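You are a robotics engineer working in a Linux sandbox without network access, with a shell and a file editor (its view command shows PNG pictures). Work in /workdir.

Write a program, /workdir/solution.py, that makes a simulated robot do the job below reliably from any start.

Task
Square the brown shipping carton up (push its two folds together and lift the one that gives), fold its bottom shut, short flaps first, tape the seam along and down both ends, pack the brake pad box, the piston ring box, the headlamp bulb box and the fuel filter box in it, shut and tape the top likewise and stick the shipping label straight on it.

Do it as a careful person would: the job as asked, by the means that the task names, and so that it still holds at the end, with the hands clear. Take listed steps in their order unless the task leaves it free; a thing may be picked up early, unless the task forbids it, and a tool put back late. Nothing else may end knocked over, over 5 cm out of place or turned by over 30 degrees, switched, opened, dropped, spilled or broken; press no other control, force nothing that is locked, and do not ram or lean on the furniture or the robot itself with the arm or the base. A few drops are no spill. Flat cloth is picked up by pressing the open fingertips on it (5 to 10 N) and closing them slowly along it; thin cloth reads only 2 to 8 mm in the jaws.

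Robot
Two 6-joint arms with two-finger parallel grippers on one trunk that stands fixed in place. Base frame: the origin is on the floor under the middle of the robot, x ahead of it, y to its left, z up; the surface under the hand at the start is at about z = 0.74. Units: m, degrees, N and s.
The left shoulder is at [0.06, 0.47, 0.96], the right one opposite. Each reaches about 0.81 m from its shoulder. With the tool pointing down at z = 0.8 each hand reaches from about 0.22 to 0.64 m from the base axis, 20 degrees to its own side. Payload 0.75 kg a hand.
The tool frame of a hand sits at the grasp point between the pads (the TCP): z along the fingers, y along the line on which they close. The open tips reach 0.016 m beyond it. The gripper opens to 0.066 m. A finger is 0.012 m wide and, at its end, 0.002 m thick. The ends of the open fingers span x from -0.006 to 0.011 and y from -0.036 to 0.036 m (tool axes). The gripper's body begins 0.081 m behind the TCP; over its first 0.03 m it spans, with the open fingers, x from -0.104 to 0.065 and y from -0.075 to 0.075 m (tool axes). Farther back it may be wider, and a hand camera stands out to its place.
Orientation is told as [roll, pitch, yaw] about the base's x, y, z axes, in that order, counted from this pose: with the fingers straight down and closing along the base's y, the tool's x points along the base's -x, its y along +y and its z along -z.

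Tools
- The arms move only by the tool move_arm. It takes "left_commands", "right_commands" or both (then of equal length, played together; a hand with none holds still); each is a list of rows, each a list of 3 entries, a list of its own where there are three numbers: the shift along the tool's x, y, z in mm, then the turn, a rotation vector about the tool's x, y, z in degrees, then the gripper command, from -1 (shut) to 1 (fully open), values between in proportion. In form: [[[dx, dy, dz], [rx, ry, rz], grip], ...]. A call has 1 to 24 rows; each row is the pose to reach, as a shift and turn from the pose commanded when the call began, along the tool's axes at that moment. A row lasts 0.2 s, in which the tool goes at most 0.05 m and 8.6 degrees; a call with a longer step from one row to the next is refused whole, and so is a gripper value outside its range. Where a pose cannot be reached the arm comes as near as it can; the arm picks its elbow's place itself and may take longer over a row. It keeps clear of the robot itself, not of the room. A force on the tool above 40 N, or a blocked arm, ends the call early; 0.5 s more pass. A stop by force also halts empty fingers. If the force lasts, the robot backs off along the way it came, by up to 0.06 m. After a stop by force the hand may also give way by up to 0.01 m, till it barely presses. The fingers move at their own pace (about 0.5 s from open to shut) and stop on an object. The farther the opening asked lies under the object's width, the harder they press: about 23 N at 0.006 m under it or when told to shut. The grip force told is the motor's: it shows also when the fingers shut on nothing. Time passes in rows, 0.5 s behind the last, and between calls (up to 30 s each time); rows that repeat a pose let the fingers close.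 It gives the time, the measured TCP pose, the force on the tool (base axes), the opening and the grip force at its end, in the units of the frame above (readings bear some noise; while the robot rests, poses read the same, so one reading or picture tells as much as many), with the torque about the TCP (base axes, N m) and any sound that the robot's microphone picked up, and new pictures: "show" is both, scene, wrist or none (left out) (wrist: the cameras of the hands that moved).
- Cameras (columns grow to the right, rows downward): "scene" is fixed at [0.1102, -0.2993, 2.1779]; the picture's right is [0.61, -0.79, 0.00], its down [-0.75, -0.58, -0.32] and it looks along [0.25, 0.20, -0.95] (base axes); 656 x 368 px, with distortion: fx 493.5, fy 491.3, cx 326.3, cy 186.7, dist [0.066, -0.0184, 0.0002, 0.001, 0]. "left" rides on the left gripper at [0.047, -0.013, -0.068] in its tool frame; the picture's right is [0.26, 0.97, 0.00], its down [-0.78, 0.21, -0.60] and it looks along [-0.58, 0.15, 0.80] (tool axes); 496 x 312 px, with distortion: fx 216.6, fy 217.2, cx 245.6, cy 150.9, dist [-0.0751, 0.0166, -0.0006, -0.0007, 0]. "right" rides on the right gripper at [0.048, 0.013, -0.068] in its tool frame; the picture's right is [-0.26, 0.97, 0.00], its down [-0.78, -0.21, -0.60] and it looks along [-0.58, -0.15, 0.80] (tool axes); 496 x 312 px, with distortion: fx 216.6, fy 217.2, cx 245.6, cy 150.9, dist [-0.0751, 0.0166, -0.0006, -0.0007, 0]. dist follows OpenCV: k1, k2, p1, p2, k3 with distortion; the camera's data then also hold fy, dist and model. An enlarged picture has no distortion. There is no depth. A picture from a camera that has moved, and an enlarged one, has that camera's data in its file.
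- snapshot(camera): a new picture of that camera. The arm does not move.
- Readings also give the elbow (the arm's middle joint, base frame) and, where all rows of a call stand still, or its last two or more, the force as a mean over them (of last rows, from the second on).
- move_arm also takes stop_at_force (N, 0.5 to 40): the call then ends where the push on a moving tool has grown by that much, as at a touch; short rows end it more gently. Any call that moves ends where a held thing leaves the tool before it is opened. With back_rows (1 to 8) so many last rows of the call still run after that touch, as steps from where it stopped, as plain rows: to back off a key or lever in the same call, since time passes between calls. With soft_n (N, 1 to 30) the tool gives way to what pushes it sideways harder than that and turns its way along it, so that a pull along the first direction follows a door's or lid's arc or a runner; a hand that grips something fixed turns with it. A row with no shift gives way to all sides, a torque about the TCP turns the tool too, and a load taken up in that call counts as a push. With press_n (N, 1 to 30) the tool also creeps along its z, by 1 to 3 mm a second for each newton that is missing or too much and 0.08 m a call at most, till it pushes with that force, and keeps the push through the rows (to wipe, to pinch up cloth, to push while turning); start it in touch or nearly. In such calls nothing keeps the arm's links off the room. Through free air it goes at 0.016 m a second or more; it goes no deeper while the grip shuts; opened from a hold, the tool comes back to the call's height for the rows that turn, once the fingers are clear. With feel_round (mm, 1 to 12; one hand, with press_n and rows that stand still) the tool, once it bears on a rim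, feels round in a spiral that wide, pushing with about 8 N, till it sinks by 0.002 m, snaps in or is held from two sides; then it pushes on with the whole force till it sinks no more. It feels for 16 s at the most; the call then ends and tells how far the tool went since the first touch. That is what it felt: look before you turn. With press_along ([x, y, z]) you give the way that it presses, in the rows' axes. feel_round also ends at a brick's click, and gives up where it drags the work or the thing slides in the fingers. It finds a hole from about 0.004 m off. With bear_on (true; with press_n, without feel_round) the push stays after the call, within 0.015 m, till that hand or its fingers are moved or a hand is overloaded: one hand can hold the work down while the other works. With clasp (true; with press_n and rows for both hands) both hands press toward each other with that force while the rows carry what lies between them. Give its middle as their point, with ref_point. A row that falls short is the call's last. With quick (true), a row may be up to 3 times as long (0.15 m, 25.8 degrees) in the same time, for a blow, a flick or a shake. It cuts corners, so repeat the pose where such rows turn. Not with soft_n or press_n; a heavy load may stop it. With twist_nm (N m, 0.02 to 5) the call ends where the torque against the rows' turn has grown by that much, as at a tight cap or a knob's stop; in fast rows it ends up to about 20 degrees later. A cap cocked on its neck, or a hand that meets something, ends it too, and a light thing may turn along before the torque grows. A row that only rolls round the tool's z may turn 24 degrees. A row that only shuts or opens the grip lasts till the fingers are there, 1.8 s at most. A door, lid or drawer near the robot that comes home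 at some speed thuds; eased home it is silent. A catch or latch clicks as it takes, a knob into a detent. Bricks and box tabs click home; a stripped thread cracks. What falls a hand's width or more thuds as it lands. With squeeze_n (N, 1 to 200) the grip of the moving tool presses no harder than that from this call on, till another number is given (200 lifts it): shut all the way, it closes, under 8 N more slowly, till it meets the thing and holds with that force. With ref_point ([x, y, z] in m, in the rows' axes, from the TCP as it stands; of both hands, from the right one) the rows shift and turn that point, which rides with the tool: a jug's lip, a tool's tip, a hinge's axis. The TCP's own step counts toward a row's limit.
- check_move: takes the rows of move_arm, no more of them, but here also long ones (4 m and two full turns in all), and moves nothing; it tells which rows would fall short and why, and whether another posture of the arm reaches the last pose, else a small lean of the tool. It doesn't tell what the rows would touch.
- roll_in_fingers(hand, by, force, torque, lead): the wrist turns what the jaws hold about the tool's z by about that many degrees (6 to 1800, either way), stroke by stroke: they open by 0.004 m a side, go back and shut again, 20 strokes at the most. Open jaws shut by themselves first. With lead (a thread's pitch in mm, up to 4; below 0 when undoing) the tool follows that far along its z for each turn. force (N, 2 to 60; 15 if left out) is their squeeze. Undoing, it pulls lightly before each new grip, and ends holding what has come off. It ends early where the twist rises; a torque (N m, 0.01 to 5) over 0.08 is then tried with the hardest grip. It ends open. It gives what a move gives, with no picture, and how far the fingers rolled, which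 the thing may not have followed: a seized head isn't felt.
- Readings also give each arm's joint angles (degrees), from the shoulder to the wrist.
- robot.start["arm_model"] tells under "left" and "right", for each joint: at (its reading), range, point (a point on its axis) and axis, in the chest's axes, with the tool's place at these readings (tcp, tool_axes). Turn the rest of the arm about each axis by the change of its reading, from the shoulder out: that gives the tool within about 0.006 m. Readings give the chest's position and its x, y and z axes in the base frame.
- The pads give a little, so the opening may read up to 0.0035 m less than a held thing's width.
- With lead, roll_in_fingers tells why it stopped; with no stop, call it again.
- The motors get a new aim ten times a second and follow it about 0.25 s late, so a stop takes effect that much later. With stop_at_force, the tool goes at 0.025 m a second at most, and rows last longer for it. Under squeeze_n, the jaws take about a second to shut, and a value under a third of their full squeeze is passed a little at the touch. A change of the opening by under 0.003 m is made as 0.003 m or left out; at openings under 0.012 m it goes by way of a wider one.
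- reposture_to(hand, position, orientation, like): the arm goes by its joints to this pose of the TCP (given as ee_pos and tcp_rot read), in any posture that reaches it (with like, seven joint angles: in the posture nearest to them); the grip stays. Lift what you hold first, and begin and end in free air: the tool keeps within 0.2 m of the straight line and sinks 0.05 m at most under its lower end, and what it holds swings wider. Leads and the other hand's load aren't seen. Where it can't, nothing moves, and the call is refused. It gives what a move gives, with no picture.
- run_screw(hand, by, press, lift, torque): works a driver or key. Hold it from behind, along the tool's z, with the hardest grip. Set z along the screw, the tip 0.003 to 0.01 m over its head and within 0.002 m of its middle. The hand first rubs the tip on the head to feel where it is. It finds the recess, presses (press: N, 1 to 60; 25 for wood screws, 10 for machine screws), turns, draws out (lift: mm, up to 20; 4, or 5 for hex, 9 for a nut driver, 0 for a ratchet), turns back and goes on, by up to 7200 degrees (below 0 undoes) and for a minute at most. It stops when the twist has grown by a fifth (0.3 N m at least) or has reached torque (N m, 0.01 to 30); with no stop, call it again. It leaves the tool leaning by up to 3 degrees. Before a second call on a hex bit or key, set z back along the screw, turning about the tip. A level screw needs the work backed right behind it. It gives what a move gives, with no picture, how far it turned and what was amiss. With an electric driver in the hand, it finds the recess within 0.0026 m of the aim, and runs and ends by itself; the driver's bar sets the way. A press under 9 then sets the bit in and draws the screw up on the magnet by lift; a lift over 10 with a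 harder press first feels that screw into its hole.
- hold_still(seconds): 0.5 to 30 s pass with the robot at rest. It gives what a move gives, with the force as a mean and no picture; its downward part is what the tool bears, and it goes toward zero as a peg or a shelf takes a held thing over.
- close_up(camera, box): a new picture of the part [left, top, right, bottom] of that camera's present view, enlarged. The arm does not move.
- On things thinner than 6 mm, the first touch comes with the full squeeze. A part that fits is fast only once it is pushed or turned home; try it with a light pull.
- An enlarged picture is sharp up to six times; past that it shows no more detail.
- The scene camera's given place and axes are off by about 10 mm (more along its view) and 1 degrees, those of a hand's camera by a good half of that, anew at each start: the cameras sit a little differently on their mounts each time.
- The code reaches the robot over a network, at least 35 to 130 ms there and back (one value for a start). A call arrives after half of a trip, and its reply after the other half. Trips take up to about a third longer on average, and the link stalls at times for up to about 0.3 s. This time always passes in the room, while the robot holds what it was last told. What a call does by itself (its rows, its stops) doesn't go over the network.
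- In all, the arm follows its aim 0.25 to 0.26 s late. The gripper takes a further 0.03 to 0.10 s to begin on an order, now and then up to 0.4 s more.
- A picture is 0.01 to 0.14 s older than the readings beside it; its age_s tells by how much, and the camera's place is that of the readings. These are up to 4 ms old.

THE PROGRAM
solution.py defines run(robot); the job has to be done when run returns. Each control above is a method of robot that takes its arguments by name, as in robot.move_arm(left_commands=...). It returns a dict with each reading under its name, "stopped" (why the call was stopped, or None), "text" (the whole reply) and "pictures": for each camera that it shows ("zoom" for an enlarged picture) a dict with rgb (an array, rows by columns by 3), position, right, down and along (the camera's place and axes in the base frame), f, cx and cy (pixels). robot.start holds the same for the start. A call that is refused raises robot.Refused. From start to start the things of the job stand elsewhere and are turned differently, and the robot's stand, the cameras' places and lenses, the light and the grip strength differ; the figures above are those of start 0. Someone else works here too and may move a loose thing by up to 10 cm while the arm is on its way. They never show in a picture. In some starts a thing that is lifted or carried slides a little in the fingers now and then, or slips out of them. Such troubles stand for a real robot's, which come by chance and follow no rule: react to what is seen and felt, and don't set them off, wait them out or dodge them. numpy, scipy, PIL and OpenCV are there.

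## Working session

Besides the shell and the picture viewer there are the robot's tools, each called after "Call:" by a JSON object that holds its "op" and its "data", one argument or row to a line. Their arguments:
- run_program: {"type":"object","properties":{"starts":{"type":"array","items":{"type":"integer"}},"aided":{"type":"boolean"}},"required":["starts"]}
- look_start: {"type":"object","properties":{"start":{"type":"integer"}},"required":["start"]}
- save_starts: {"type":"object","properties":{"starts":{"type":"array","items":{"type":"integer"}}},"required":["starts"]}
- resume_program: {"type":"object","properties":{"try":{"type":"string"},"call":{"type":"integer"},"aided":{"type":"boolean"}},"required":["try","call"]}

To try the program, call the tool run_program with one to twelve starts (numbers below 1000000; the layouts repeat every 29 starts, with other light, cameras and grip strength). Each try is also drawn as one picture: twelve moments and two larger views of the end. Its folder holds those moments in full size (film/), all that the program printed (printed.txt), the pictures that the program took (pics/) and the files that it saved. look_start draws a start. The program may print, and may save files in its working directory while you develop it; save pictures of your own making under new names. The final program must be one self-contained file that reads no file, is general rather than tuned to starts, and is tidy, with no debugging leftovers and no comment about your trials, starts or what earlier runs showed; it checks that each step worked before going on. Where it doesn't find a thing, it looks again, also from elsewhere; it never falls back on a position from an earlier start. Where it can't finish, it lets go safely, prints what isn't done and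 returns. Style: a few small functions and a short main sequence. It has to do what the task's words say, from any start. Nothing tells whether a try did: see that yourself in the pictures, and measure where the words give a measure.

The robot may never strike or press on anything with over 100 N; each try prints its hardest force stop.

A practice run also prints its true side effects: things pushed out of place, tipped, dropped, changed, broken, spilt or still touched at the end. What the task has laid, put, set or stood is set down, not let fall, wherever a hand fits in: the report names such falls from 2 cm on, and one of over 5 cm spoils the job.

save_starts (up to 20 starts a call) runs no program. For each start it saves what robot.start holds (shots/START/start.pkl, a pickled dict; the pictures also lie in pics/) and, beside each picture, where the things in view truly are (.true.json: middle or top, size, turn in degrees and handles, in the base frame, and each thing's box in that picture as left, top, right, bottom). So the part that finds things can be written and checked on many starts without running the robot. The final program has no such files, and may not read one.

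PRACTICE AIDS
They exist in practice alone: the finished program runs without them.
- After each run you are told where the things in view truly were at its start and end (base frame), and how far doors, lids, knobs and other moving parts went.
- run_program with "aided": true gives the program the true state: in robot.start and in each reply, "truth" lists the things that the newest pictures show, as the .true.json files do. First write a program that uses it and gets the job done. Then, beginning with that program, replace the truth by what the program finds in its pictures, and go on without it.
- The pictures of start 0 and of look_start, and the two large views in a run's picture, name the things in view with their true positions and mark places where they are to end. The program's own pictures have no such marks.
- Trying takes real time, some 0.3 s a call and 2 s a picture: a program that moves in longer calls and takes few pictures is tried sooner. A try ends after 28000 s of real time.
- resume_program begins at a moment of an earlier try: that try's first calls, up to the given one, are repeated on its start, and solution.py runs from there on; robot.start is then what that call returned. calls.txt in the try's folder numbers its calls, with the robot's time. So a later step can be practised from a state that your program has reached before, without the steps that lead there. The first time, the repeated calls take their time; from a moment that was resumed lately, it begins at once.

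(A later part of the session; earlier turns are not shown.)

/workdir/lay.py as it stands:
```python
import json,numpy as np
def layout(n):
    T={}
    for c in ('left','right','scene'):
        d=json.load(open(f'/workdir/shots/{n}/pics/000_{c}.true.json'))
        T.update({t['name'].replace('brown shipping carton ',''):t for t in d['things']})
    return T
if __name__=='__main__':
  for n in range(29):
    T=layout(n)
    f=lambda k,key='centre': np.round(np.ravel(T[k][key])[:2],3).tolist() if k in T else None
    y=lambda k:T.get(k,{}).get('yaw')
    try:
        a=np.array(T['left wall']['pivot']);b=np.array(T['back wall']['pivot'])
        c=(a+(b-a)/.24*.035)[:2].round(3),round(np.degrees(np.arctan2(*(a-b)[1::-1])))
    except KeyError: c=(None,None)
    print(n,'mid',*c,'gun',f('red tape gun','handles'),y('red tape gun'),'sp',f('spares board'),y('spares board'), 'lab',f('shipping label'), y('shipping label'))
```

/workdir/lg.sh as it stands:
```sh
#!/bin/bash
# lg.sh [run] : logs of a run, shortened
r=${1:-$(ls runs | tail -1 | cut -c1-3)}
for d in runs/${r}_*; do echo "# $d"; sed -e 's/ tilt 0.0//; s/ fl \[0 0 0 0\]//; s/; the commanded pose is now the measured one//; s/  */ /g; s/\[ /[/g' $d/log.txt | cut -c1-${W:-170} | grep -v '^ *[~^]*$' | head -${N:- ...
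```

```bash
cd /workdir; sed -n 1,300p src/job.py
```

```text
# ---------------------------------------------------------------- the job

class Job:
    """The robot and what is known of its things."""

    def __init__(self, robot):
        self.arms, self.sight = Arms(robot), Sight(robot)
        self.carton = self.place = self.gun_home = self.held = self.label = self.goods = self.board = None
        self.arms.obstacles = {'table and boards': (pose(vec(0, 0, TABLE)), vec(2, 2, 0.07)),
                               'stand': (pose(vec(-0.1, 0, TABLE)), vec(0.27, 0.6, 0.1)),
                               'back of the table': (pose(vec(0.9, 0, TABLE)), vec(0.2, 1, 0.25))}

    def clear_view(self, frame, half, hands=SIDE):
        """Swings arms aside until they hide nothing of this box from the scene camera."""
        points = at(frame, half * np.array(list(product((-1, 0, 1), repeat=3))))
        for hand in hands:
            now = self.arms.joints(hand)
            choices = [raised(now, up) - vec(out, 0, 0, 0, 0, 0) for out in range(0, int(now[0]) + 80, 12) for up in (0, 15, 35)]
            choices = [now] + [joints for joints in choices if self.arms.clearance(hand, [joints]) > 0.04]
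            self.arms.swing(hand, min(choices, key=lambda joints: self.sight.hidden(points, *arm_balls(hand, joints)).sum()))

    def expect(self, **changes):
        self.carton = replace(self.carton, **changes)
        self.arms.obstacles['carton'] = self.carton.bounds()

    def look(self, hands=SIDE):
        """Measures the carton anew."""
        frame, half = self.carton.bounds()
        self.clear_view(frame, half + 0.01, hands)
        self.carton = self.sight.carton(self.carton)
        self.expect()
        return self.carton

    def until(self, done, action, what, tries=3):
        """Repeats an action until its check passes."""
        for _ in range(tries):
            if done():
                return
            try:
                action()
            except Trouble as trouble:
                print(f'Trying again to {what}: {trouble}')
                self.arms.withdraw()
        if not done():
            raise Trouble(f'could not {what}')


def work_place(gun):
    """A place on the table beside the tape board that both arms reach, side on to the left shoulder."""
    handle = at(gun, GUN_HANDLE)
    places = [vec(x, y, 0.96) for x in np.arange(max(0.35, handle[0] - 0.015), 0.5, 0.005)
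              for y in handle[1] - np.arange(0.235, 0.37, 0.005)]
    best = min(places, key=lambda place: 3 * abs(norm(place - SHOULDER[LEFT]) - 0.555) + 2 * abs(place[0] - 0.39))
    return dict(x=best[0], y=best[1], az=max(36, azimuth(best - SHOULDER[LEFT]) + 95))


def board_under(goods):
    """The frame and half size of the board that the spares stand on in two rows."""
    places = np.array([frame[:3, 3] for frame in goods.values()])
    length = unit((places[2:].mean(0) - places[:2].mean(0)) * (1, 1, 0))
    return pose(places.mean(0) + 0.01 * length, turn(Z, azimuth(length))), vec(0.17, 0.105, 0.05)


def survey(job):
    job.clear_view(pose(vec(0.47, -0.02, TABLE)), vec(0.15, 0.55, 0.02))
    job.carton, job.gun_home, job.label = job.sight.flat_carton(), job.sight.gun(), job.sight.label()
    job.goods = job.sight.goods()
    job.place, job.board = work_place(job.gun_home), board_under(job.goods)
    job.expect()


def to_gun(job, point):
    return GUN_HANDLE[1] - at(inv(job.gun_home), point)[1]


class Squeeze:
    """Where the hands go as the lying carton opens, with its left fold drawn away from the tape gun."""

    def __init__(self, job):
        self.arms, self.carton = job.arms, job.carton
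        self.along = heading(self.carton.az)
        self.pitch = turn(self.along, -12)  # hands in line with the forearms give way less
        self.first = vec(self.carton.x, self.carton.y, TABLE) + self.along * self.carton.half_length
        self.first_room = to_gun(job, self.first)

    def room(self, shear):
        gained = 0.2 * (np.cos(np.radians(max(self.carton.shear, 32))) - np.cos(np.radians(shear)))
        return np.clip(self.first_room + gained, self.first_room, max(self.first_room, 0.22))

    def wall(self, shear):
        return Z * np.sin(np.radians(shear)) - self.along * np.cos(np.radians(shear))

    def left_fold(self, shear):
        return self.first - self.along * (self.room(shear) - self.first_room)

    def push(self, shear):
        """The force on the right fold: toward the left fold at first, then down the wall so that nothing slides."""
        squeeze = np.interp(shear, (20, 34, 45, 60, 72, 84), (18, 14.5, 11, 8, 6, 0))
        bearing = np.interp(shear, (70, 84, 105, 135), (0, 14, 12, 5))
        return (squeeze * unit(0.24 * self.along - 0.17 * self.wall(shear))
                + min(bearing, 4) * self.wall(shear + 90) - bearing * self.wall(shear))

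    def left(self, shear, share=1.0):
        """The left fingertips as a stop: leaning on the table, their front edge is level with the crease."""
        tilt = np.interp(self.room(shear), (0.115, 0.145, 0.17, 0.21), (12, 20, 20, 36))
        risen = np.interp(shear, (20, 40), (0, 1))
        frame = pose(self.left_fold(shear) + 0.003 * self.along + 0.005 * risen * Z, self.pitch @ lean(self.carton.az + 180, tilt))
        return self.arms.pushing(LEFT, frame, -share * self.push(min(shear, 70)) * (1, 1, 0) - 7 * (share > 0) * (1 - risen) * Z)

    def right(self, shear, share=1.0):
        """The flank of the right fingers on the other fold, rolling over it as it rises."""
        fold = self.left_fold(shear) - 0.244 * self.along + 0.17 * self.wall(shear) + 0.008 * Z
        frame = pose(fold, self.pitch @ lean(self.carton.az, np.interp(shear, (30, 80), (14, -35)), 90))
        return self.arms.pushing(RIGHT, frame @ pose((0, -0.005, 0.013)), share * self.push(shear))

    def both(self, shear, share=1.0):
        return {LEFT: self.left(shear, share), RIGHT: self.right(shear, share)}

    def parted(self, shear, gap):
        return {hand: shifted(frame, gap * SIDE[hand] * self.along) for hand, frame in self.both(shear, 0).items()}


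def drag(job, shift):
    """Slides the flat carton lengthwise with the left fingertips."""
    arms, along = job.arms, heading(job.carton.az)
    frame = pose(job.carton.point(0.02, 0, 0.007), lean(job.carton.az + 180, 12))
    arms.grip({LEFT: SHUT}, 1)
    arms.travel(LEFT, shifted(frame, 0.04 * Z))
    arms.touch({LEFT: frame})
    arms.move({LEFT: arms.pushing(LEFT, shifted(frame, shift * along), 4 * np.sign(shift) * along - 7 * Z)}, 0.04)
    arms.move({LEFT: [shifted(frame, shift * along + height * Z) for height in (0.005, 0.05)]})


def best_shift(job):
    """How far the flat carton should slide for a fingertip to fit between each fold and the board beside it."""
    def room(shift):
        left, right = (job.carton.point(shift + side * job.carton.half_length, 0, 0) for side in (1, -1))
        corners = [job.carton.point(shift - job.carton.half_length, across, 0) for across in (-0.137, 0.137)]
        return min((to_gun(job, left) - 0.095) / 3, box_distance(right, *job.board) - 0.025,
                   box_distance(corners, *job.board).min() + 0.005, 0.017) - 0.1 * abs(shift)

    return max(np.arange(-0.06, 0.06, 0.003), key=room)


def squeeze_open(job, gap, rise):
    """Pushes the two folds together, lifts the right one and takes it well past square, since card springs back."""
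    arms, squeeze, start = job.arms, Squeeze(job), job.carton.shear
    along, parted = squeeze.along, squeeze.parted(start, gap)

    def push_to(shears, share=1.0):
        """Gives the distance between the hands afterwards."""
        arms.move(together([squeeze.both(shear, share) for shear in shears]), 0.045, 20)
        span = apart(arms.pose(LEFT), arms.pose(RIGHT))[0]
        if span < norm(0.24 * along - 0.17 * squeeze.wall(shears[-1])) - 0.02:
            raise Trouble('a fingertip slipped off its fold')
        return span

    arms.grip({LEFT: SHUT, RIGHT: SHUT}, 1)
    for hand, frame in parted.items():
        arms.travel(hand, shifted(frame, 0.09 * Z), frame, *(squeeze.both(shear)[hand] for shear in sweep(start, 86)))
    arms.reach(lifted(parted, 0.02))
    if start < 5:
        heights = arms.touch(parted)
        hand = max(heights, key=heights.get)
        if heights[hand] > TABLE + 0.008:
            arms.shift({LEFT: 0.07 * Z, RIGHT: 0.07 * Z})
            drag(job, -0.012 * SIDE[hand])
            raise Trouble('no room for a finger beside a fold')
        arms.lag[RIGHT] += rise * Z
    else:
        arms.reach({RIGHT: parted[RIGHT]})
        arms.touch({LEFT: parted[LEFT]})
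    push_to([start], 0.45)
    if start < 20:
        try:
            flat = push_to([start + 7], 0.55)
            push_to([start + 9])
            if flat - push_to([start + 18, start + 32]) < 0.007:
                raise Trouble('the folds did not give')
        except Trouble:
            arms.move(together([squeeze.both(start + 6, 0.45), lifted(parted, 0.008)]), 0.06)
            raise
        start += 38
    push_to(sweep(min(start, 80), 86, 6))
    away = squeeze.left(86, 0)
    arms.move({LEFT: [shifted(away, 0.03 * along + 0.03 * Z), shifted(away, 0.16 * along + 0.17 * Z)]})
    arms.move({RIGHT: [squeeze.right(shear) for shear in sweep(94, 141)]}, 0.05)
    arms.wait(4.5)
    arms.move({RIGHT: [shifted(squeeze.right(135, 0), height * Z) for height in (0.02, 0.12)]}, 0.05)
    middle = squeeze.left_fold(90) - 0.124 * along
    job.expect(x=middle[0], y=middle[1], shear=90)


def square_up(job):
    gaps, rises = cycle((0.008, 0.008, 0.012, 0.012)), cycle((0, 0.005, 0.009))
    if abs(best_shift(job)) > 0.008:
        drag(job, best_shift(job))
    job.until(lambda: abs(job.look().shear - 90) < 7, lambda: squeeze_open(job, next(gaps), next(rises)),
              'square the carton up', tries=10)


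def turn_up(job):
    """Pinches a short flap of the lying carton and stands it at the work place, that end up."""
    arms, carton = job.arms, job.carton
    goal = replace(carton, lying=False, **job.place)
    sagged = replace(goal, shear=90 if goal.based else 78).hinge(NEAR) @ inv(goal.hinge(NEAR))  # its weight skews an open tube
    goal = sagged @ goal.frame
    pinch = pose(carton.on_flap(NEAR, carton.flaps[NEAR], FLAP - 0.03))
    pinch = inv(carton.frame) @ pose(pinch[:3, 3] + 0.02 * Z, lean(carton.az - 90, 45))
    lifted, above = shifted(carton.frame, 0.06 * Z), shifted(goal, 0.04 * Z)
    way = [shifted(blend(lifted, above, share), 0.045 * np.sin(np.pi * share) * Z) @ pinch for share in np.linspace(0, 1, 9)]
    arms.grip({RIGHT: 0.4}, 1)
    arms.travel(RIGHT, backed(carton.frame @ pinch, 0.08), *way)
    arms.reach({RIGHT: backed(carton.frame @ pinch, 0.055)})
    arms.reach({RIGHT: carton.frame @ pinch}, 0.08)
    arms.grip({RIGHT: SHUT})
    arms.move({RIGHT: way}, 0.2, 42)
    arms.move({RIGHT: shifted(goal @ pinch, 0.003 * Z)}, 0.04)
    arms.grip({RIGHT: 0.2})
    arms.move({RIGHT: backed(arms.goal(RIGHT), 0.08)})
    job.expect(lying=False, **job.place)


def stand_up(job):
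    job.until(lambda: not job.look().lying, lambda: turn_up(job), 'stand the carton up')


def together(steps):
    return {hand: [step[hand] for step in steps] for hand in SIDE}


def lifted(frames, height):
    return {hand: shifted(frame, height * Z) for hand, frame in frames.items()}


def come_down(arms, steps, grip, lift=0.07):
    """Lowers both hands to the first of these pairs of poses, in postures that suit them all."""
    arms.grip({LEFT: grip, RIGHT: grip}, 1)
    for hand, path in together(steps).items():
        arms.travel(hand, shifted(path[0], lift * Z), *path)
    arms.reach(lifted(steps[0], lift / 2 + 0.01))
    arms.reach(steps[0], tolerance=0.004)


def pinching_long_flaps(carton, angle):
    return {hand: carton.hinge(flap) @ pose(0 * Z, turn(Y, -angle)) @ pose((FLAP - 0.026) * Z, lean(-90 * SIDE[hand], -22 * SIDE[hand]))
            for hand, flap in LONG_FLAPS.items()}


def carry_and_spread(job):
    """Pinches both long flaps, takes the carton to the work place, trues it and bends the flaps out of the way."""
    arms, carton = job.arms, job.carton
    goal = replace(carton, shear=90, **job.place)
    past = replace(goal, shear=90 + np.clip(0.8 * (90 - carton.shear), -15, 15))
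    angle = min(np.mean(carton.flaps[2:]), -6)
    found = {hand: pinching_long_flaps(carton, min(carton.flaps[flap], -6))[hand] for hand, flap in LONG_FLAPS.items()}
    steps = [found, lifted(found, 0.02), lifted(pinching_long_flaps(past, angle), 0.02)]
    steps += [pinching_long_flaps(past, bent) for bent in sweep(angle, -48)]
    come_down(arms, steps, 0.4)
    arms.grip({LEFT: SHUT, RIGHT: SHUT})
    arms.move(together(steps[1:]), 0.08)
    arms.wait(4)
    arms.move(together([pinching_long_flaps(goal, bent) for bent in sweep(-48, -28)]), 0.08)
    arms.grip({LEFT: 0.2, RIGHT: 0.2})
    arms.move({hand: backed(arms.goal(hand), 0.07) for hand in SIDE})
    job.expect(shear=90, flaps=(*carton.flaps[:2], -28, -28), **job.place)


def in_place(job):
    carton, place = job.look(), job.place
    return (np.hypot(carton.x - place['x'], carton.y - place['y']) < 0.02 and abs(carton.az - place['az']) < 6
            and abs(carton.shear - 90) < 8 and max(carton.flaps[2:]) < -18)


def spread(job):
    job.until(lambda: in_place(job), lambda: carry_and_spread(job), 'put the carton in place with its long flaps spread')


def bend_in(job):
    """Straddles both short flaps and pushes them in at once, far enough for them to spring back to level."""
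    arms, carton = job.arms, job.carton
    start = min(carton.flaps[:2])

    def width(angle):
        return np.interp(angle, (60, 95), (0.042, 0.024))

    def hands(angle):
        state = replace(carton, shear=np.interp(angle, (5, 60), (carton.shear, 90)))
        radius, tilt = np.interp(angle, (70, 110), (0.064, 0.061)), np.interp(angle, (20, 60, 110, 150), (18, 26, 22, 6))
        return {hand: pose(state.on_flap(flap, angle, radius, 0.002) + 0.008 * heading(state.az + 90),
                           lean(azimuth(-state.hinge(flap)[:3, 0]), tilt, -90 * side)) @ pose(-side * width(angle) / 2 * Y)
                for flap, (hand, side) in zip((FAR, NEAR), SIDE.items())}

    angles = sweep(start - 14, 158, 16)
    come_down(arms, [*map(hands, angles)], opened(width(angles[0])))
    for angle in (*angles[1:], angles[-1]):
        arms.grips.update({hand: opened(width(angle)) for hand in SIDE})
        arms.track(hands(angle))
```

```bash
cd /workdir; sed -n 300,600p src/job.py
```

```text
        arms.track(hands(angle))
    arms.wait(3.5)
    arms.relax()
    arms.move(together([*map(hands, sweep(150, 95, 20)), lifted(hands(95), 0.12)]), 0.1)
    job.expect(flaps=(90, 90, *carton.flaps[2:]))


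def fold_short_flaps(job):
    job.until(lambda: min(job.look().flaps[:2]) > 85, lambda: bend_in(job), 'fold the short flaps')


def press_top(job, along, across, force):
    """Bears on the shut carton with the right fingertips, from its right side."""
    arms, carton = job.arms, job.carton
    frame = pose(carton.point(along, across, FACE + 0.003), lean(carton.az + 58, 42))
    arms.reach({RIGHT: shifted(frame, 0.016 * Z)}, 0.06, 0.004)
    arms.lag[RIGHT][2] = SAG
    arms.move({RIGHT: arms.pushing(RIGHT, frame, -force * Z)}, 0.04)


def bend_shut(job):
    """Folds both long flaps down; the right hand then spans the seam and holds them."""
    arms, carton = job.arms, job.carton

    def hands(angle, off=0.004):
        return {hand: pose(carton.on_flap(flap, angle, 0.058, off) + along * heading(carton.az), lean(carton.az + az, 42))
                for hand, flap, along, az in ((LEFT, LEFT_FLAP, 0, -90), (RIGHT, RIGHT_FLAP, 0.012, 58))}

    start = min(carton.flaps[2:])
    steps = [hands(start, 0.04)] + [hands(angle) for angle in sweep(start, 90)]
    come_down(arms, steps, SHUT, 0.08)
    arms.move(together(steps[1:] + [{hand: arms.pushing(hand, frame, -8 * Z) for hand, frame in steps[-1].items()}]), 0.08)
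    arms.wait(2)
    arms.move({RIGHT: shifted(steps[-1][RIGHT], 0.016 * Z + 0.03 * heading(carton.az))}, 0.05)
    arms.grip({RIGHT: OPEN})
    press_top(job, 0.072, 0, 14)
    arms.move({LEFT: [shifted(steps[-1][LEFT], 0.02 * Z), backed(steps[-1][LEFT], 0.12)]})
    job.expect(flaps=(90, 90, 90, 90))


def fold_long_flaps(job):
    job.until(lambda: min(job.look([LEFT]).flaps[2:]) > 82, lambda: bend_shut(job), 'fold the long flaps')


def gun_at(job, along, up, tilt, across=0.0, side=0.0):
    """The left hand's pose for the gun's roller here on the carton, its handle tilted forward and to the left."""
    upright = np.column_stack([-Z, -X, Y])
    return job.carton.frame @ pose(vec(along, across, up), turn(Y, tilt) @ upright @ turn(Y, side)) @ job.held


def gun_way(job):
    """From above the gun's place round the carton's left side to its near end."""
    grip, up = job.gun_home @ GUN_GRIP, 0.91 - job.carton.frame[2, 3]
    return [shifted(grip, 0.13 * Z + 0.04 * job.gun_home[:3, 0]), pose(vec(*grip[:2, 3], 1.04), lean(0, 5, 180)),
            gun_at(job, 0, up, -5, 0.2), gun_at(job, -0.18, up, -5, 0.13), gun_at(job, -0.18, up, -5)]


def take_gun(job):
    """Lifts the handle in a light grip, so that it swings to its stop on the hand, and only then grips hard."""
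    arms, grip, job.held = job.arms, job.gun_home @ GUN_GRIP, GUN_HELD
    way = gun_way(job)
    arms.grip({LEFT: OPEN}, 1)
    arms.travel(LEFT, shifted(grip, 0.12 * Z), grip, *way)
    arms.reach({LEFT: shifted(grip, 0.05 * Z)})
    arms.reach({LEFT: grip}, 0.06)
    arms.grip({LEFT: SHUT}, 7, squeeze_n=10)
    arms.move({LEFT: [shifted(grip, 0.07 * Z + 0.012 * job.gun_home[:3, 0]), way[0]]}, 0.08)
    arms.grip({LEFT: SHUT}, 4, squeeze_n=200)
    arms.tool[LEFT] = inv(job.held)[:3, 3]
    arms.move({LEFT: way[1:]}, 0.12)
    arms.reach({LEFT: gun_at(job, -0.165, -0.003, -10)})
    job.held = inv(job.sight.held_gun(arms.pose(LEFT) @ inv(job.held))) @ arms.pose(LEFT)
    arms.tool[LEFT] = inv(job.held)[:3, 3]


def put_gun_back(job):
    arms, grip = job.arms, job.gun_home @ GUN_GRIP
    arms.move({LEFT: gun_way(job)[2::-1]}, 0.12)
    arms.tool[LEFT] = 0 * Z
    arms.reach({LEFT: shifted(grip, 0.004 * Z)}, 0.06)
    arms.grip({LEFT: 0.4})
    arms.move({LEFT: shifted(grip, 0.15 * Z)})


def roll(job, places, push):
    """Takes the roller through these places, pushing so in the carton's axes, and tells whether tape was heard."""
    job.arms.heard = ''
    for place in places:
        job.arms.track({LEFT: gun_at(job, *place)}, {LEFT: job.carton.frame[:3, :3] @ push})
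    return 'rip' in job.arms.heard


def tape_wall(job, end, tilt, side, force, lowest):
    """Presses the roller on an end wall and runs it up over the edge."""
    def on_wall(*heights, off=0.0):
        return [(end * (0.136 + off), up, tilt, 0, side) for up in heights]

    job.arms.reach({LEFT: gun_at(job, *on_wall(lowest, off=0.02)[0])}, tolerance=0.004)
    roll(job, on_wall(lowest), -end * force / 2 * X)
    roll(job, on_wall(*sweep(lowest, 0.07, 0.018)), -end * force * X)


def tape_near_wall(job):
    tape_wall(job, -1, NL, 0, NF, 0.008)
    job.arms.relax([LEFT])
    job.arms.move({LEFT: [gun_at(job, -0.1, 0.088, -15), gun_at(job, -0.115, 0.08, -5)]}, 0.04, 15)


def tape_top(job, first, last):
    places = [(along, FACE + 0.012, np.interp(along, (-0.04, 0.04), (-3, 8)), 0, 1) for along in sweep(first, last, 0.025)]
    if not roll(job, places, -10 * Z):
        raise Trouble('the tape did not take on the seam')


def tape_far_wall(job):
    """The gun swings over in the air and is drawn back against the wall."""
    job.arms.relax([LEFT])
    job.arms.move({LEFT: [gun_at(job, *place) for place in ((0.15, 0.08, 12), (0.16, 0.07, 35), (0.16, 0.03, 65))]}, 0.06, 20)
    tape_wall(job, 1, 65, 6, FF, -0.012)
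    job.arms.relax([LEFT])
    job.arms.move({LEFT: [gun_at(job, 0.11, 0.11, 60), gun_at(job, 0.19, 0.15, 30)]}, 0.1)


def tape_seam(job):
    arms = job.arms
    tape_near_wall(job)
    tape_top(job, -0.11, -0.04)
    arms.shift({RIGHT: 0.04 * Z})
    arms.grip({RIGHT: SHUT}, 1)
    arms.shift({RIGHT: -0.07 * heading(job.carton.az + 90) + 0.01 * Z})
    press_top(job, -0.05, -0.06, 14)
    tape_top(job, -0.04, 0.135)
    tape_far_wall(job)
    arms.move({LEFT: [gun_at(job, 0.17, 0.14, 15, 0.03), gun_at(job, 0.1, 0.11, 10, 0.17)]})
    arms.shift({RIGHT: 0.07 * Z})


def clasping(frame, tilt, gap=0.0):
    """Both hands on the end walls; fingertips hold only when they stand nearly square to the card."""
    aims = {LEFT: turn(X, -50) @ lean(180, tilt - 8, 180), RIGHT: turn(X, -38) @ lean(0, tilt)}
    return {hand: frame @ pose((side * (0.126 + gap), 0.025, 0.005), aims[hand]) for hand, side in SIDE.items()}


def lay_down(job):
    """Clasps the taped carton by its end walls and lays it down with its open end toward the robot."""
    arms, first = job.arms, job.carton.frame
    goal = Carton(0.44, at(job.gun_home, GUN_HANDLE)[1] - 0.31, 90, lying=True, based=True)
    middle, last = replace(goal, x=0.42, lying=False, based=False).frame, goal.level @ pose(0 * Z, turn(X, 90))
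    way = [(first, 74)] * 2 + [(shifted(blend(first, middle, share), 0.02 * Z), 74 + 12 * share) for share in (0, 0.3, 0.6, 1)]
    way += [(shifted(blend(middle, last, share), (0.02 + 0.03 * np.sin(np.pi * share)) * Z), 86) for share in (0.2, 0.4, 0.6, 0.8)]
    way += [(shifted(last, height * Z), 80) for height in (0.015, 0, -0.008)]
    come_down(arms, [clasping(first, 74, 0.025), *(clasping(*step) for step in way)], OPEN, 0.09)
    arms.move(clasping(first, 74), 0.04)
    for frame, tilt in way:
        arms.track(clasping(frame, tilt), {hand: -9 * side * frame[:3, 0] for hand, side in SIDE.items()})
    arms.move(clasping(*way[-1]), 0.05)
    arms.shift({hand: 0.025 * side * Y for hand, side in SIDE.items()}, 0.05)
    arms.move(lifted(clasping(last, 60, 0.04), 0.13))
    job.carton = goal
    job.expect()


def tip_over(job):
    job.until(lambda: job.look().lying, lambda: lay_down(job), 'tip the carton over')


def berth(job, name):
    """Where a box is to stand: three lengthwise in a row and the last across them, clear of the short flaps' swing."""
    across, up, az = {BRAKE: (-0.04, 0, 0), RING: (0.04, 0, 0), BULB: (0, 0, 0), FILTER: (0, GOODS[BULB][2], 90)}[name]
    return job.carton.frame @ pose(vec(0, across, FLOOR + up + GOODS[name][2] / 2), turn(Z, az))


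def placing(job, name):
    """The hand's pose at a box's berth, leant off the flaps and toward the shoulder, and its hold on the box."""
    box = berth(job, name)
    across = at(inv(job.carton.frame), box[:3, 3])[1]
    top = (GOODS[name][2] / 2 - 0.017) * Z
    if name == FILTER:
        hold = pose(top, lean(0, 0))
        return within_reach(RIGHT, box @ pose(0 * Z, turn(Z, 180)) @ hold), hold
    hold = pose(top, lean(0, 15))
    return within_reach(RIGHT, box @ pose(abs(across) / 6 * Z, turn(X, 350 * across)) @ hold), hold


def pick(job, name, hold, destination):
    arms, box = job.arms, job.sight.box(name)
    grips = [box @ pose(0 * Z, turn(Z, az)) @ hold for az in (0, 180)]
    goal = postures(RIGHT, destination)[0]
    grip = min(grips, key=lambda grip: 20 * apart(grip, within_reach(RIGHT, shifted(grip, 0.05 * Z)))[1]
               + norm(postures(RIGHT, grip)[0] - goal))
    arms.grip({RIGHT: OPEN}, 1)
    arms.travel(RIGHT, shifted(grip, 0.09 * Z), grip)
    arms.reach({RIGHT: shifted(grip, 0.04 * Z)})
    arms.reach({RIGHT: grip}, 0.06)
    arms.grip({RIGHT: SHUT}, 5)
    arms.move({RIGHT: shifted(grip, 0.1 * Z)})
    if abs(arms.opening(RIGHT) - GOODS[name][1]) > 0.007:
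        raise Trouble(f'the fingers missed the {name}')


def put_in(job, name):
    arms, (frame, hold) = job.arms, placing(job, name)
    above = shifted(frame, 0.012 * heading(job.carton.az) + (0.985 - frame[2, 3]) * Z)
    pick(job, name, hold, above)
    arms.travel(RIGHT, above, frame)
    arms.reach({RIGHT: [blend(above, frame, 0.7), shifted(frame, 0.015 * Z)]}, 0.1)
    arms.move({RIGHT: shifted(frame, -0.003 * Z)}, 0.04)
    arms.grip({RIGHT: opened(GOODS[name][1] + 0.014)})
    arms.move({RIGHT: [shifted(frame, 0.03 * Z), above]})


def part_boxes(job):
    """Opens the fingers between the two flat boxes, which slides them to the walls."""
    arms, frame = job.arms, job.carton.frame @ pose((FLOOR + 0.008) * Z, lean(0, 15))
    above = shifted(frame, 0.012 * heading(job.carton.az) + 0.2 * Z)
    arms.grip({RIGHT: SHUT}, 1)
    arms.travel(RIGHT, above, frame)
    arms.reach({RIGHT: [blend(above, frame, 0.7), shifted(frame, 0.03 * Z)]}, 0.1)
    arms.reach({RIGHT: frame}, 0.05)
    for width in (0.02, 0.035, 0.048, 0.02):
        arms.grip({RIGHT: opened(width)}, 1)
    arms.move({RIGHT: [shifted(frame, 0.03 * Z), above]})


def pack(job):
    for name in GOODS:
        if name == BULB:
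            job.look()
            part_boxes(job)
        job.look()
        put_in(job, name)
    job.look()


def label_hand(job, hang):
    """The left hand's pose when the label's free end touches the left flap and the rest stands at this angle."""
    end = job.carton.point(-LABEL[0] / 2, 0.038, FACE + 0.003)
    toward = heading(job.carton.az) * np.cos(np.radians(hang)) + Z * np.sin(np.radians(hang))
    return pose(end + (LABEL[0] - 0.012) * toward, lean(job.carton.az - 180, 46, -90))


def take_label(job):
    """Pinches the edge that stands out from the feeder, and brings the label over the carton from its far end."""
    arms, along = job.arms, job.label[:3, 0]
    pinch, over = job.label @ pose(vec(0.012 - LABEL[0] / 2, 0, -0.002), lean(0, 68, -90)), shifted(label_hand(job, 40), 0.03 * Z)
    before = shifted(pinch, 0.008 * Z - 0.036 * along)
    way = [shifted(pinch, vec(*rise)) for rise in ((-0.02, 0, 0.04), (-0.04, 0, 0.14))]
    way += [pose(blend(way[-1], over, share)[:3, 3], lean((job.carton.az - 180) * share, 68 - 22 * share, -90)) for share in np.linspace(0.1, 1, 10)]
    arms.grip({LEFT: 0.3}, 1)
    arms.travel(LEFT, shifted(before, 0.08 * Z), before, pinch, *way, label_hand(job, 0))
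    arms.reach({LEFT: before})
    arms.reach({LEFT: pinch}, 0.05)
    arms.grip({LEFT: SHUT}, 4)
    arms.move({LEFT: way[:2]}, 0.05)
    arms.move({LEFT: way[2:]})
    arms.reach({LEFT: over})
    see(job, 'over', .15)


def stick_label(job):
    arms = job.arms
    for hang in (40, 30, 20, 10, 0):
        arms.track({LEFT: label_hand(job, hang)})
    see(job, 'laid', .15)
    arms.grip({RIGHT: SHUT}, 1)
    above = pose(job.carton.point(-0.035, 0.038, FACE + 0.06), lean(job.carton.az + 58, 42))
    arms.travel(RIGHT, above)
    press_top(job, -0.035, 0.038, 8)
    arms.grip({LEFT: -0.7})
    last = label_hand(job, 0)
    arms.move({LEFT: [shifted(last, 0.022 * heading(job.carton.az) + 0.008 * Z),
                      pose(job.carton.point(0.08, 0.08, FACE + 0.08), lean(job.carton.az - 160, 35, -90))]}, 0.04)
    see(job, 'left', .15)
    for along in (0, 0.04):
        arms.shift({RIGHT: 0.015 * Z})
        press_top(job, along, 0.038, 8)
    arms.withdraw()
    job.look()


STEPS = (survey, square_up, stand_up, spread, fold_short_flaps, fold_long_flaps, take_gun, tape_seam, put_gun_back,
         tip_over, stand_up, spread, pack, fold_short_flaps, fold_long_flaps, take_gun, tape_seam, put_gun_back, take_label, stick_label)
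```

```bash
cd /workdir; cat k4.py; cat x5.py; cat dry2.py | head -90; ls runs | tail -12; N=40 ./lg.sh 110
```

```text
exec(open('/workdir/solution.py').read())
import builtins; P=builtins.print
from lay import layout
rows=[]
for n in range(29):
    T=layout(n); lab=T['shipping label']; L=pose(vec(*lab['centre']), turn(Z, lab['yaw']+90)); G=pose(vec(*at(L,(-.155,-.164,0))[:2],.778),L[:3,:3])@pose(-GUN_HANDLE)
    p=work_place(G); t=vec(p['x'],p['y'],.96); b=T.get('spares board',{})
    rows.append((round(norm(t-SHOULDER[LEFT]),3),n,at(G,GUN_HANDLE)[:2].round(3),t[:2].round(3),round(p['az']),round(norm(t-SHOULDER[RIGHT]),3),b.get('centre',[0])[:2],b.get('yaw')))
for r in sorted(rows,key=lambda r:r[0]): P(*r)

def wall_views(job):
    arms, c = job.arms, job.carton
    job.look(); see(job, 'top', .2)
    f = pose(c.point(.2, .09, .05), lean(c.az - 125, 45)); arms.travel(LEFT, f)
    Image.fromarray(arms.robot.snapshot(camera='left')['pictures']['left']['rgb']).save('far.png')
    f = pose(c.point(-.17, -.06, .09), lean(c.az + 20, 15)); arms.travel(RIGHT, f)
    Image.fromarray(arms.robot.snapshot(camera='right')['pictures']['right']['rgb']).save('near.png')
STEPS += (wall_views,)
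"""Kinematic dry run of solution.py on layouts: dry2.py [layouts]. Reports reach, joint limits, leans forced by reach, near collisions."""
import sys, os, pickle, numpy as np
sys.path.insert(0, '/workdir'); from lay import layout
src = open('/workdir/solution.py').read(); os.makedirs('/tmp/dry', exist_ok=True); os.chdir('/tmp/dry')
def one(n):
    g = {'__name__': 'builtins', 'DRY': True}; exec(src, g); g.pop('STATE', None); globals().update({k: v for k, v in g.items() if not k.startswith('__') and k not in ('print', 'run', 'ALL', 'ERR', 'TIMES')})
    s0 = pickle.load(open(f'/workdir/shots/{n}/start.pkl', 'rb')); T = layout(n); W = {}
    lab = T['shipping label']; L = pose(vec(*lab['centre']), turn(Z, lab['yaw'] + 90)); H = pose(vec(*at(L, (-.155, -.164, 0))[:2], .778), L[:3, :3])
    a, b = np.array(T['left wall']['pivot']), np.array(T['back wall']['pivot']); m = a + (b - a) / .24 * .035
    things = {'stand': (pose(vec(-.1, 0, .74)), vec(.26, .6, .093)), 'table': (pose(vec(.6, 0, .7)), vec(.4, 1, .03)), 'feeder': (shifted(L, vec(.012, 0, -.04)), vec(.045, .045, .036)), 'leaflet': (pose(vec(H[0, 3] + .45, m[1], .8)), vec(.06, .22, .2)),
              'gun': (H @ pose(vec(.13, .026, 0)), vec(.054, .054, .029)), 'handle': (H @ pose(vec(.1, -.005, 0)), vec(.15, .03, .02))}
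    for k in GOODS:
        if k in T: things[k[:6]] = (pose(T[k]['centre'], turn(Z, T[k]['yaw'])), GOODS[k] / 2)
    def warn(kind, v):
        os.environ.get("V") and __import__("builtins").print(DEV["n"], kind, round(v), Fake.me.q); k = (DEV["step"], kind); W[k] = max(W.get(k, -1e9), v)
    class Fake:
        class Refused(Exception): pass
        def __init__(s):
            s.q = {h: np.delete(s0[h + '_joint angles'], 2) for h in SIDE}; s.T = {h: joint_frames(h, s.q[h])[2] for h in SIDE}; s.t = 0; s.start = s.reply(); Fake.me = s
        def reply(s):
            r = dict(stopped=None, text='heard: rip', time_s=round(s.t), pictures=dict(s0['pictures']))
            for h in SIDE:
                r[h + '_ee_pos'] = backed(s.T[h], TIP)[:3, 3] - SAG * Z; r[h + '_tcp_rot'] = Rotation.from_matrix(s.T[h][:3, :3] @ DOWN).as_euler('xyz', degrees=True)
                r[h + '_ft_force'] = r[h + '_torque'] = [0, 0, 0]; r[h + '_finger_gap'] = DEV.get('gap', .004); r[h + '_joint angles'] = np.insert(s.q[h], 2, 0)
            return r
        def check(s, h, q):
            over = np.maximum(q - HIGHEST, LOWEST - q)
            if over.max() > -2: warn(f'{h[0]} limit q{over.argmax()}', over.max())
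            c, r = arm_balls(h, q); keep = np.ones(len(r), bool); keep[[14, 17]] = False; c = c - SAG * Z
            for k, box in things.items():
                if k in DEV.get('ignore', ()): continue
                d = (box_distance(c, *box) - r)[keep].min()
                if d < .005: warn(f'{h[0]} hits {k}', -d * 1000)
            o = LEFT if h == RIGHT else RIGHT; c2, r2 = arm_balls(o, s.q[o]); d = (norm(c[:, None] - c2, axis=-1) - r2 - r[:, None])[keep][:, keep].min()
            if d < .005: warn('arms touch', -d * 1000)
        def move_arm(s, **k):
            P = {h: [backed(backed(s.T[h], TIP) @ pose(np.array(r[0]) / 1000, Rotation.from_rotvec(r[1], degrees=True).as_matrix()), -TIP) for r in k[h + '_commands']] for h in SIDE if h + '_commands' in k}
            n = len(next(iter(P.values())))
            for i in range(n):
                for h in P:
                    d = apart(backed(s.T[h], TIP), backed(P[h][i], TIP))
                    if d[0] > .05 or d[1] > 8.6: warn('row too long', d[1])
                    q = following(h, P[h][i], s.q[h]); j = np.abs(q - s.q[h]).max()
                    if j > 30: warn(f'{h[0]} jump', j)
                    s.q[h], s.T[h] = q, P[h][i]
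                for h in P: s.check(h, s.q[h])
            s.t += .2 * n + .5
            return s.reply()
        def reposture_to(s, hand, position, orientation, like):
            q = np.delete(like, 2)
            for u in np.linspace(s.q[hand], q, 8): s.check(hand, u)
            s.t += 1 + np.abs(q - s.q[hand]).max() / 50; s.q[hand] = q; s.T[hand] = joint_frames(hand, q)[2]
            return s.reply()
        def __getattr__(s, n): return lambda **k: s.reply()
    class Believe(TruthSight):
        def shot(s, *a, **k): pass
        def carton(s, guess): return guess
        def flat_carton(s): return Carton(m[0], m[1], azimuth(a - b), 2, True)
        def gun(s): return H @ pose(-GUN_HANDLE)
        def label(s): return L
    if os.path.exists('/workdir/dryhooks.py'): exec(open('/workdir/dryhooks.py').read(), dict(globals(), **locals()))
    wr = g['within_reach']
    def within(h, f, *a):
        o = wr(h, f, *a); d = apart(o, f)[1]
        if d > 3 and sys._getframe(2).f_code.co_name != 'travel' and sys._getframe(1).f_code.co_name not in ('travel', '<lambda>'): warn(f'{h[0]} leans', d)
        return o
    out = []
    g.update(Sight=Believe, within_reach=within, log=lambda *a: out.append(' '.join(map(str, a))), print=lambda *a: out.append('PRINT ' + ' '.join(map(str, a))))
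    g['pickle'] = type('P', (), dict(dump=staticmethod(lambda *a: None)))
    g['run'](Fake()); job = DEV['job']
    bad = [l[-200:] for l in out if not l.startswith('==')][:2]
    if bad: ERR.setdefault(bad[0], []).append(n)
    TIMES.append(out[-1])
    for k, v in W.items(): ALL.setdefault(k, []).append((round(v), n))
ALL, ERR, TIMES = {}, {}, []
import sys as _s; _s.modules.setdefault('builtins', __builtins__)
for n in map(int, sys.argv[1:] or range(29)): one(n)
print(TIMES[0])
for e, ns in list(ERR.items())[:3]: print('ERR', ns, e)
for (st, kind), v in ALL.items():
    v.sort(reverse=True); print(f'{st}: {kind} x{len(v)}:', ' '.join(f'{a}@{n}' for a, n in v[:4]))
099_start17
100_start17
101_start17
102_start17
103_start17
104_start17
105_start17
106_start17
107_start17
108_start17
109_start17
110_start17
# runs/110_start17
hold STOP row 5 [0. -0.2 0.3 0. -0.1 0. ] [4. 62.8 55.1 76.7 78.8 -38.6] [-9.0, -0.2, -1.2] 765.9
q1 8/s STOP row 5 [-0. -0.1 0.2 -0. -0. -0.1] [4.7 61.7 40.1 73.1 84.2 -26.7] [-4.6, 0.2, -3.0] 768.5
q1 17/s STOP row 4 [-0. -0.3 0.4 0. -0.1 -0.1] [4.7 61.7 41. 72.8 84.1 -27.2] [4.5, 0.0, -4.3] 770.6
```

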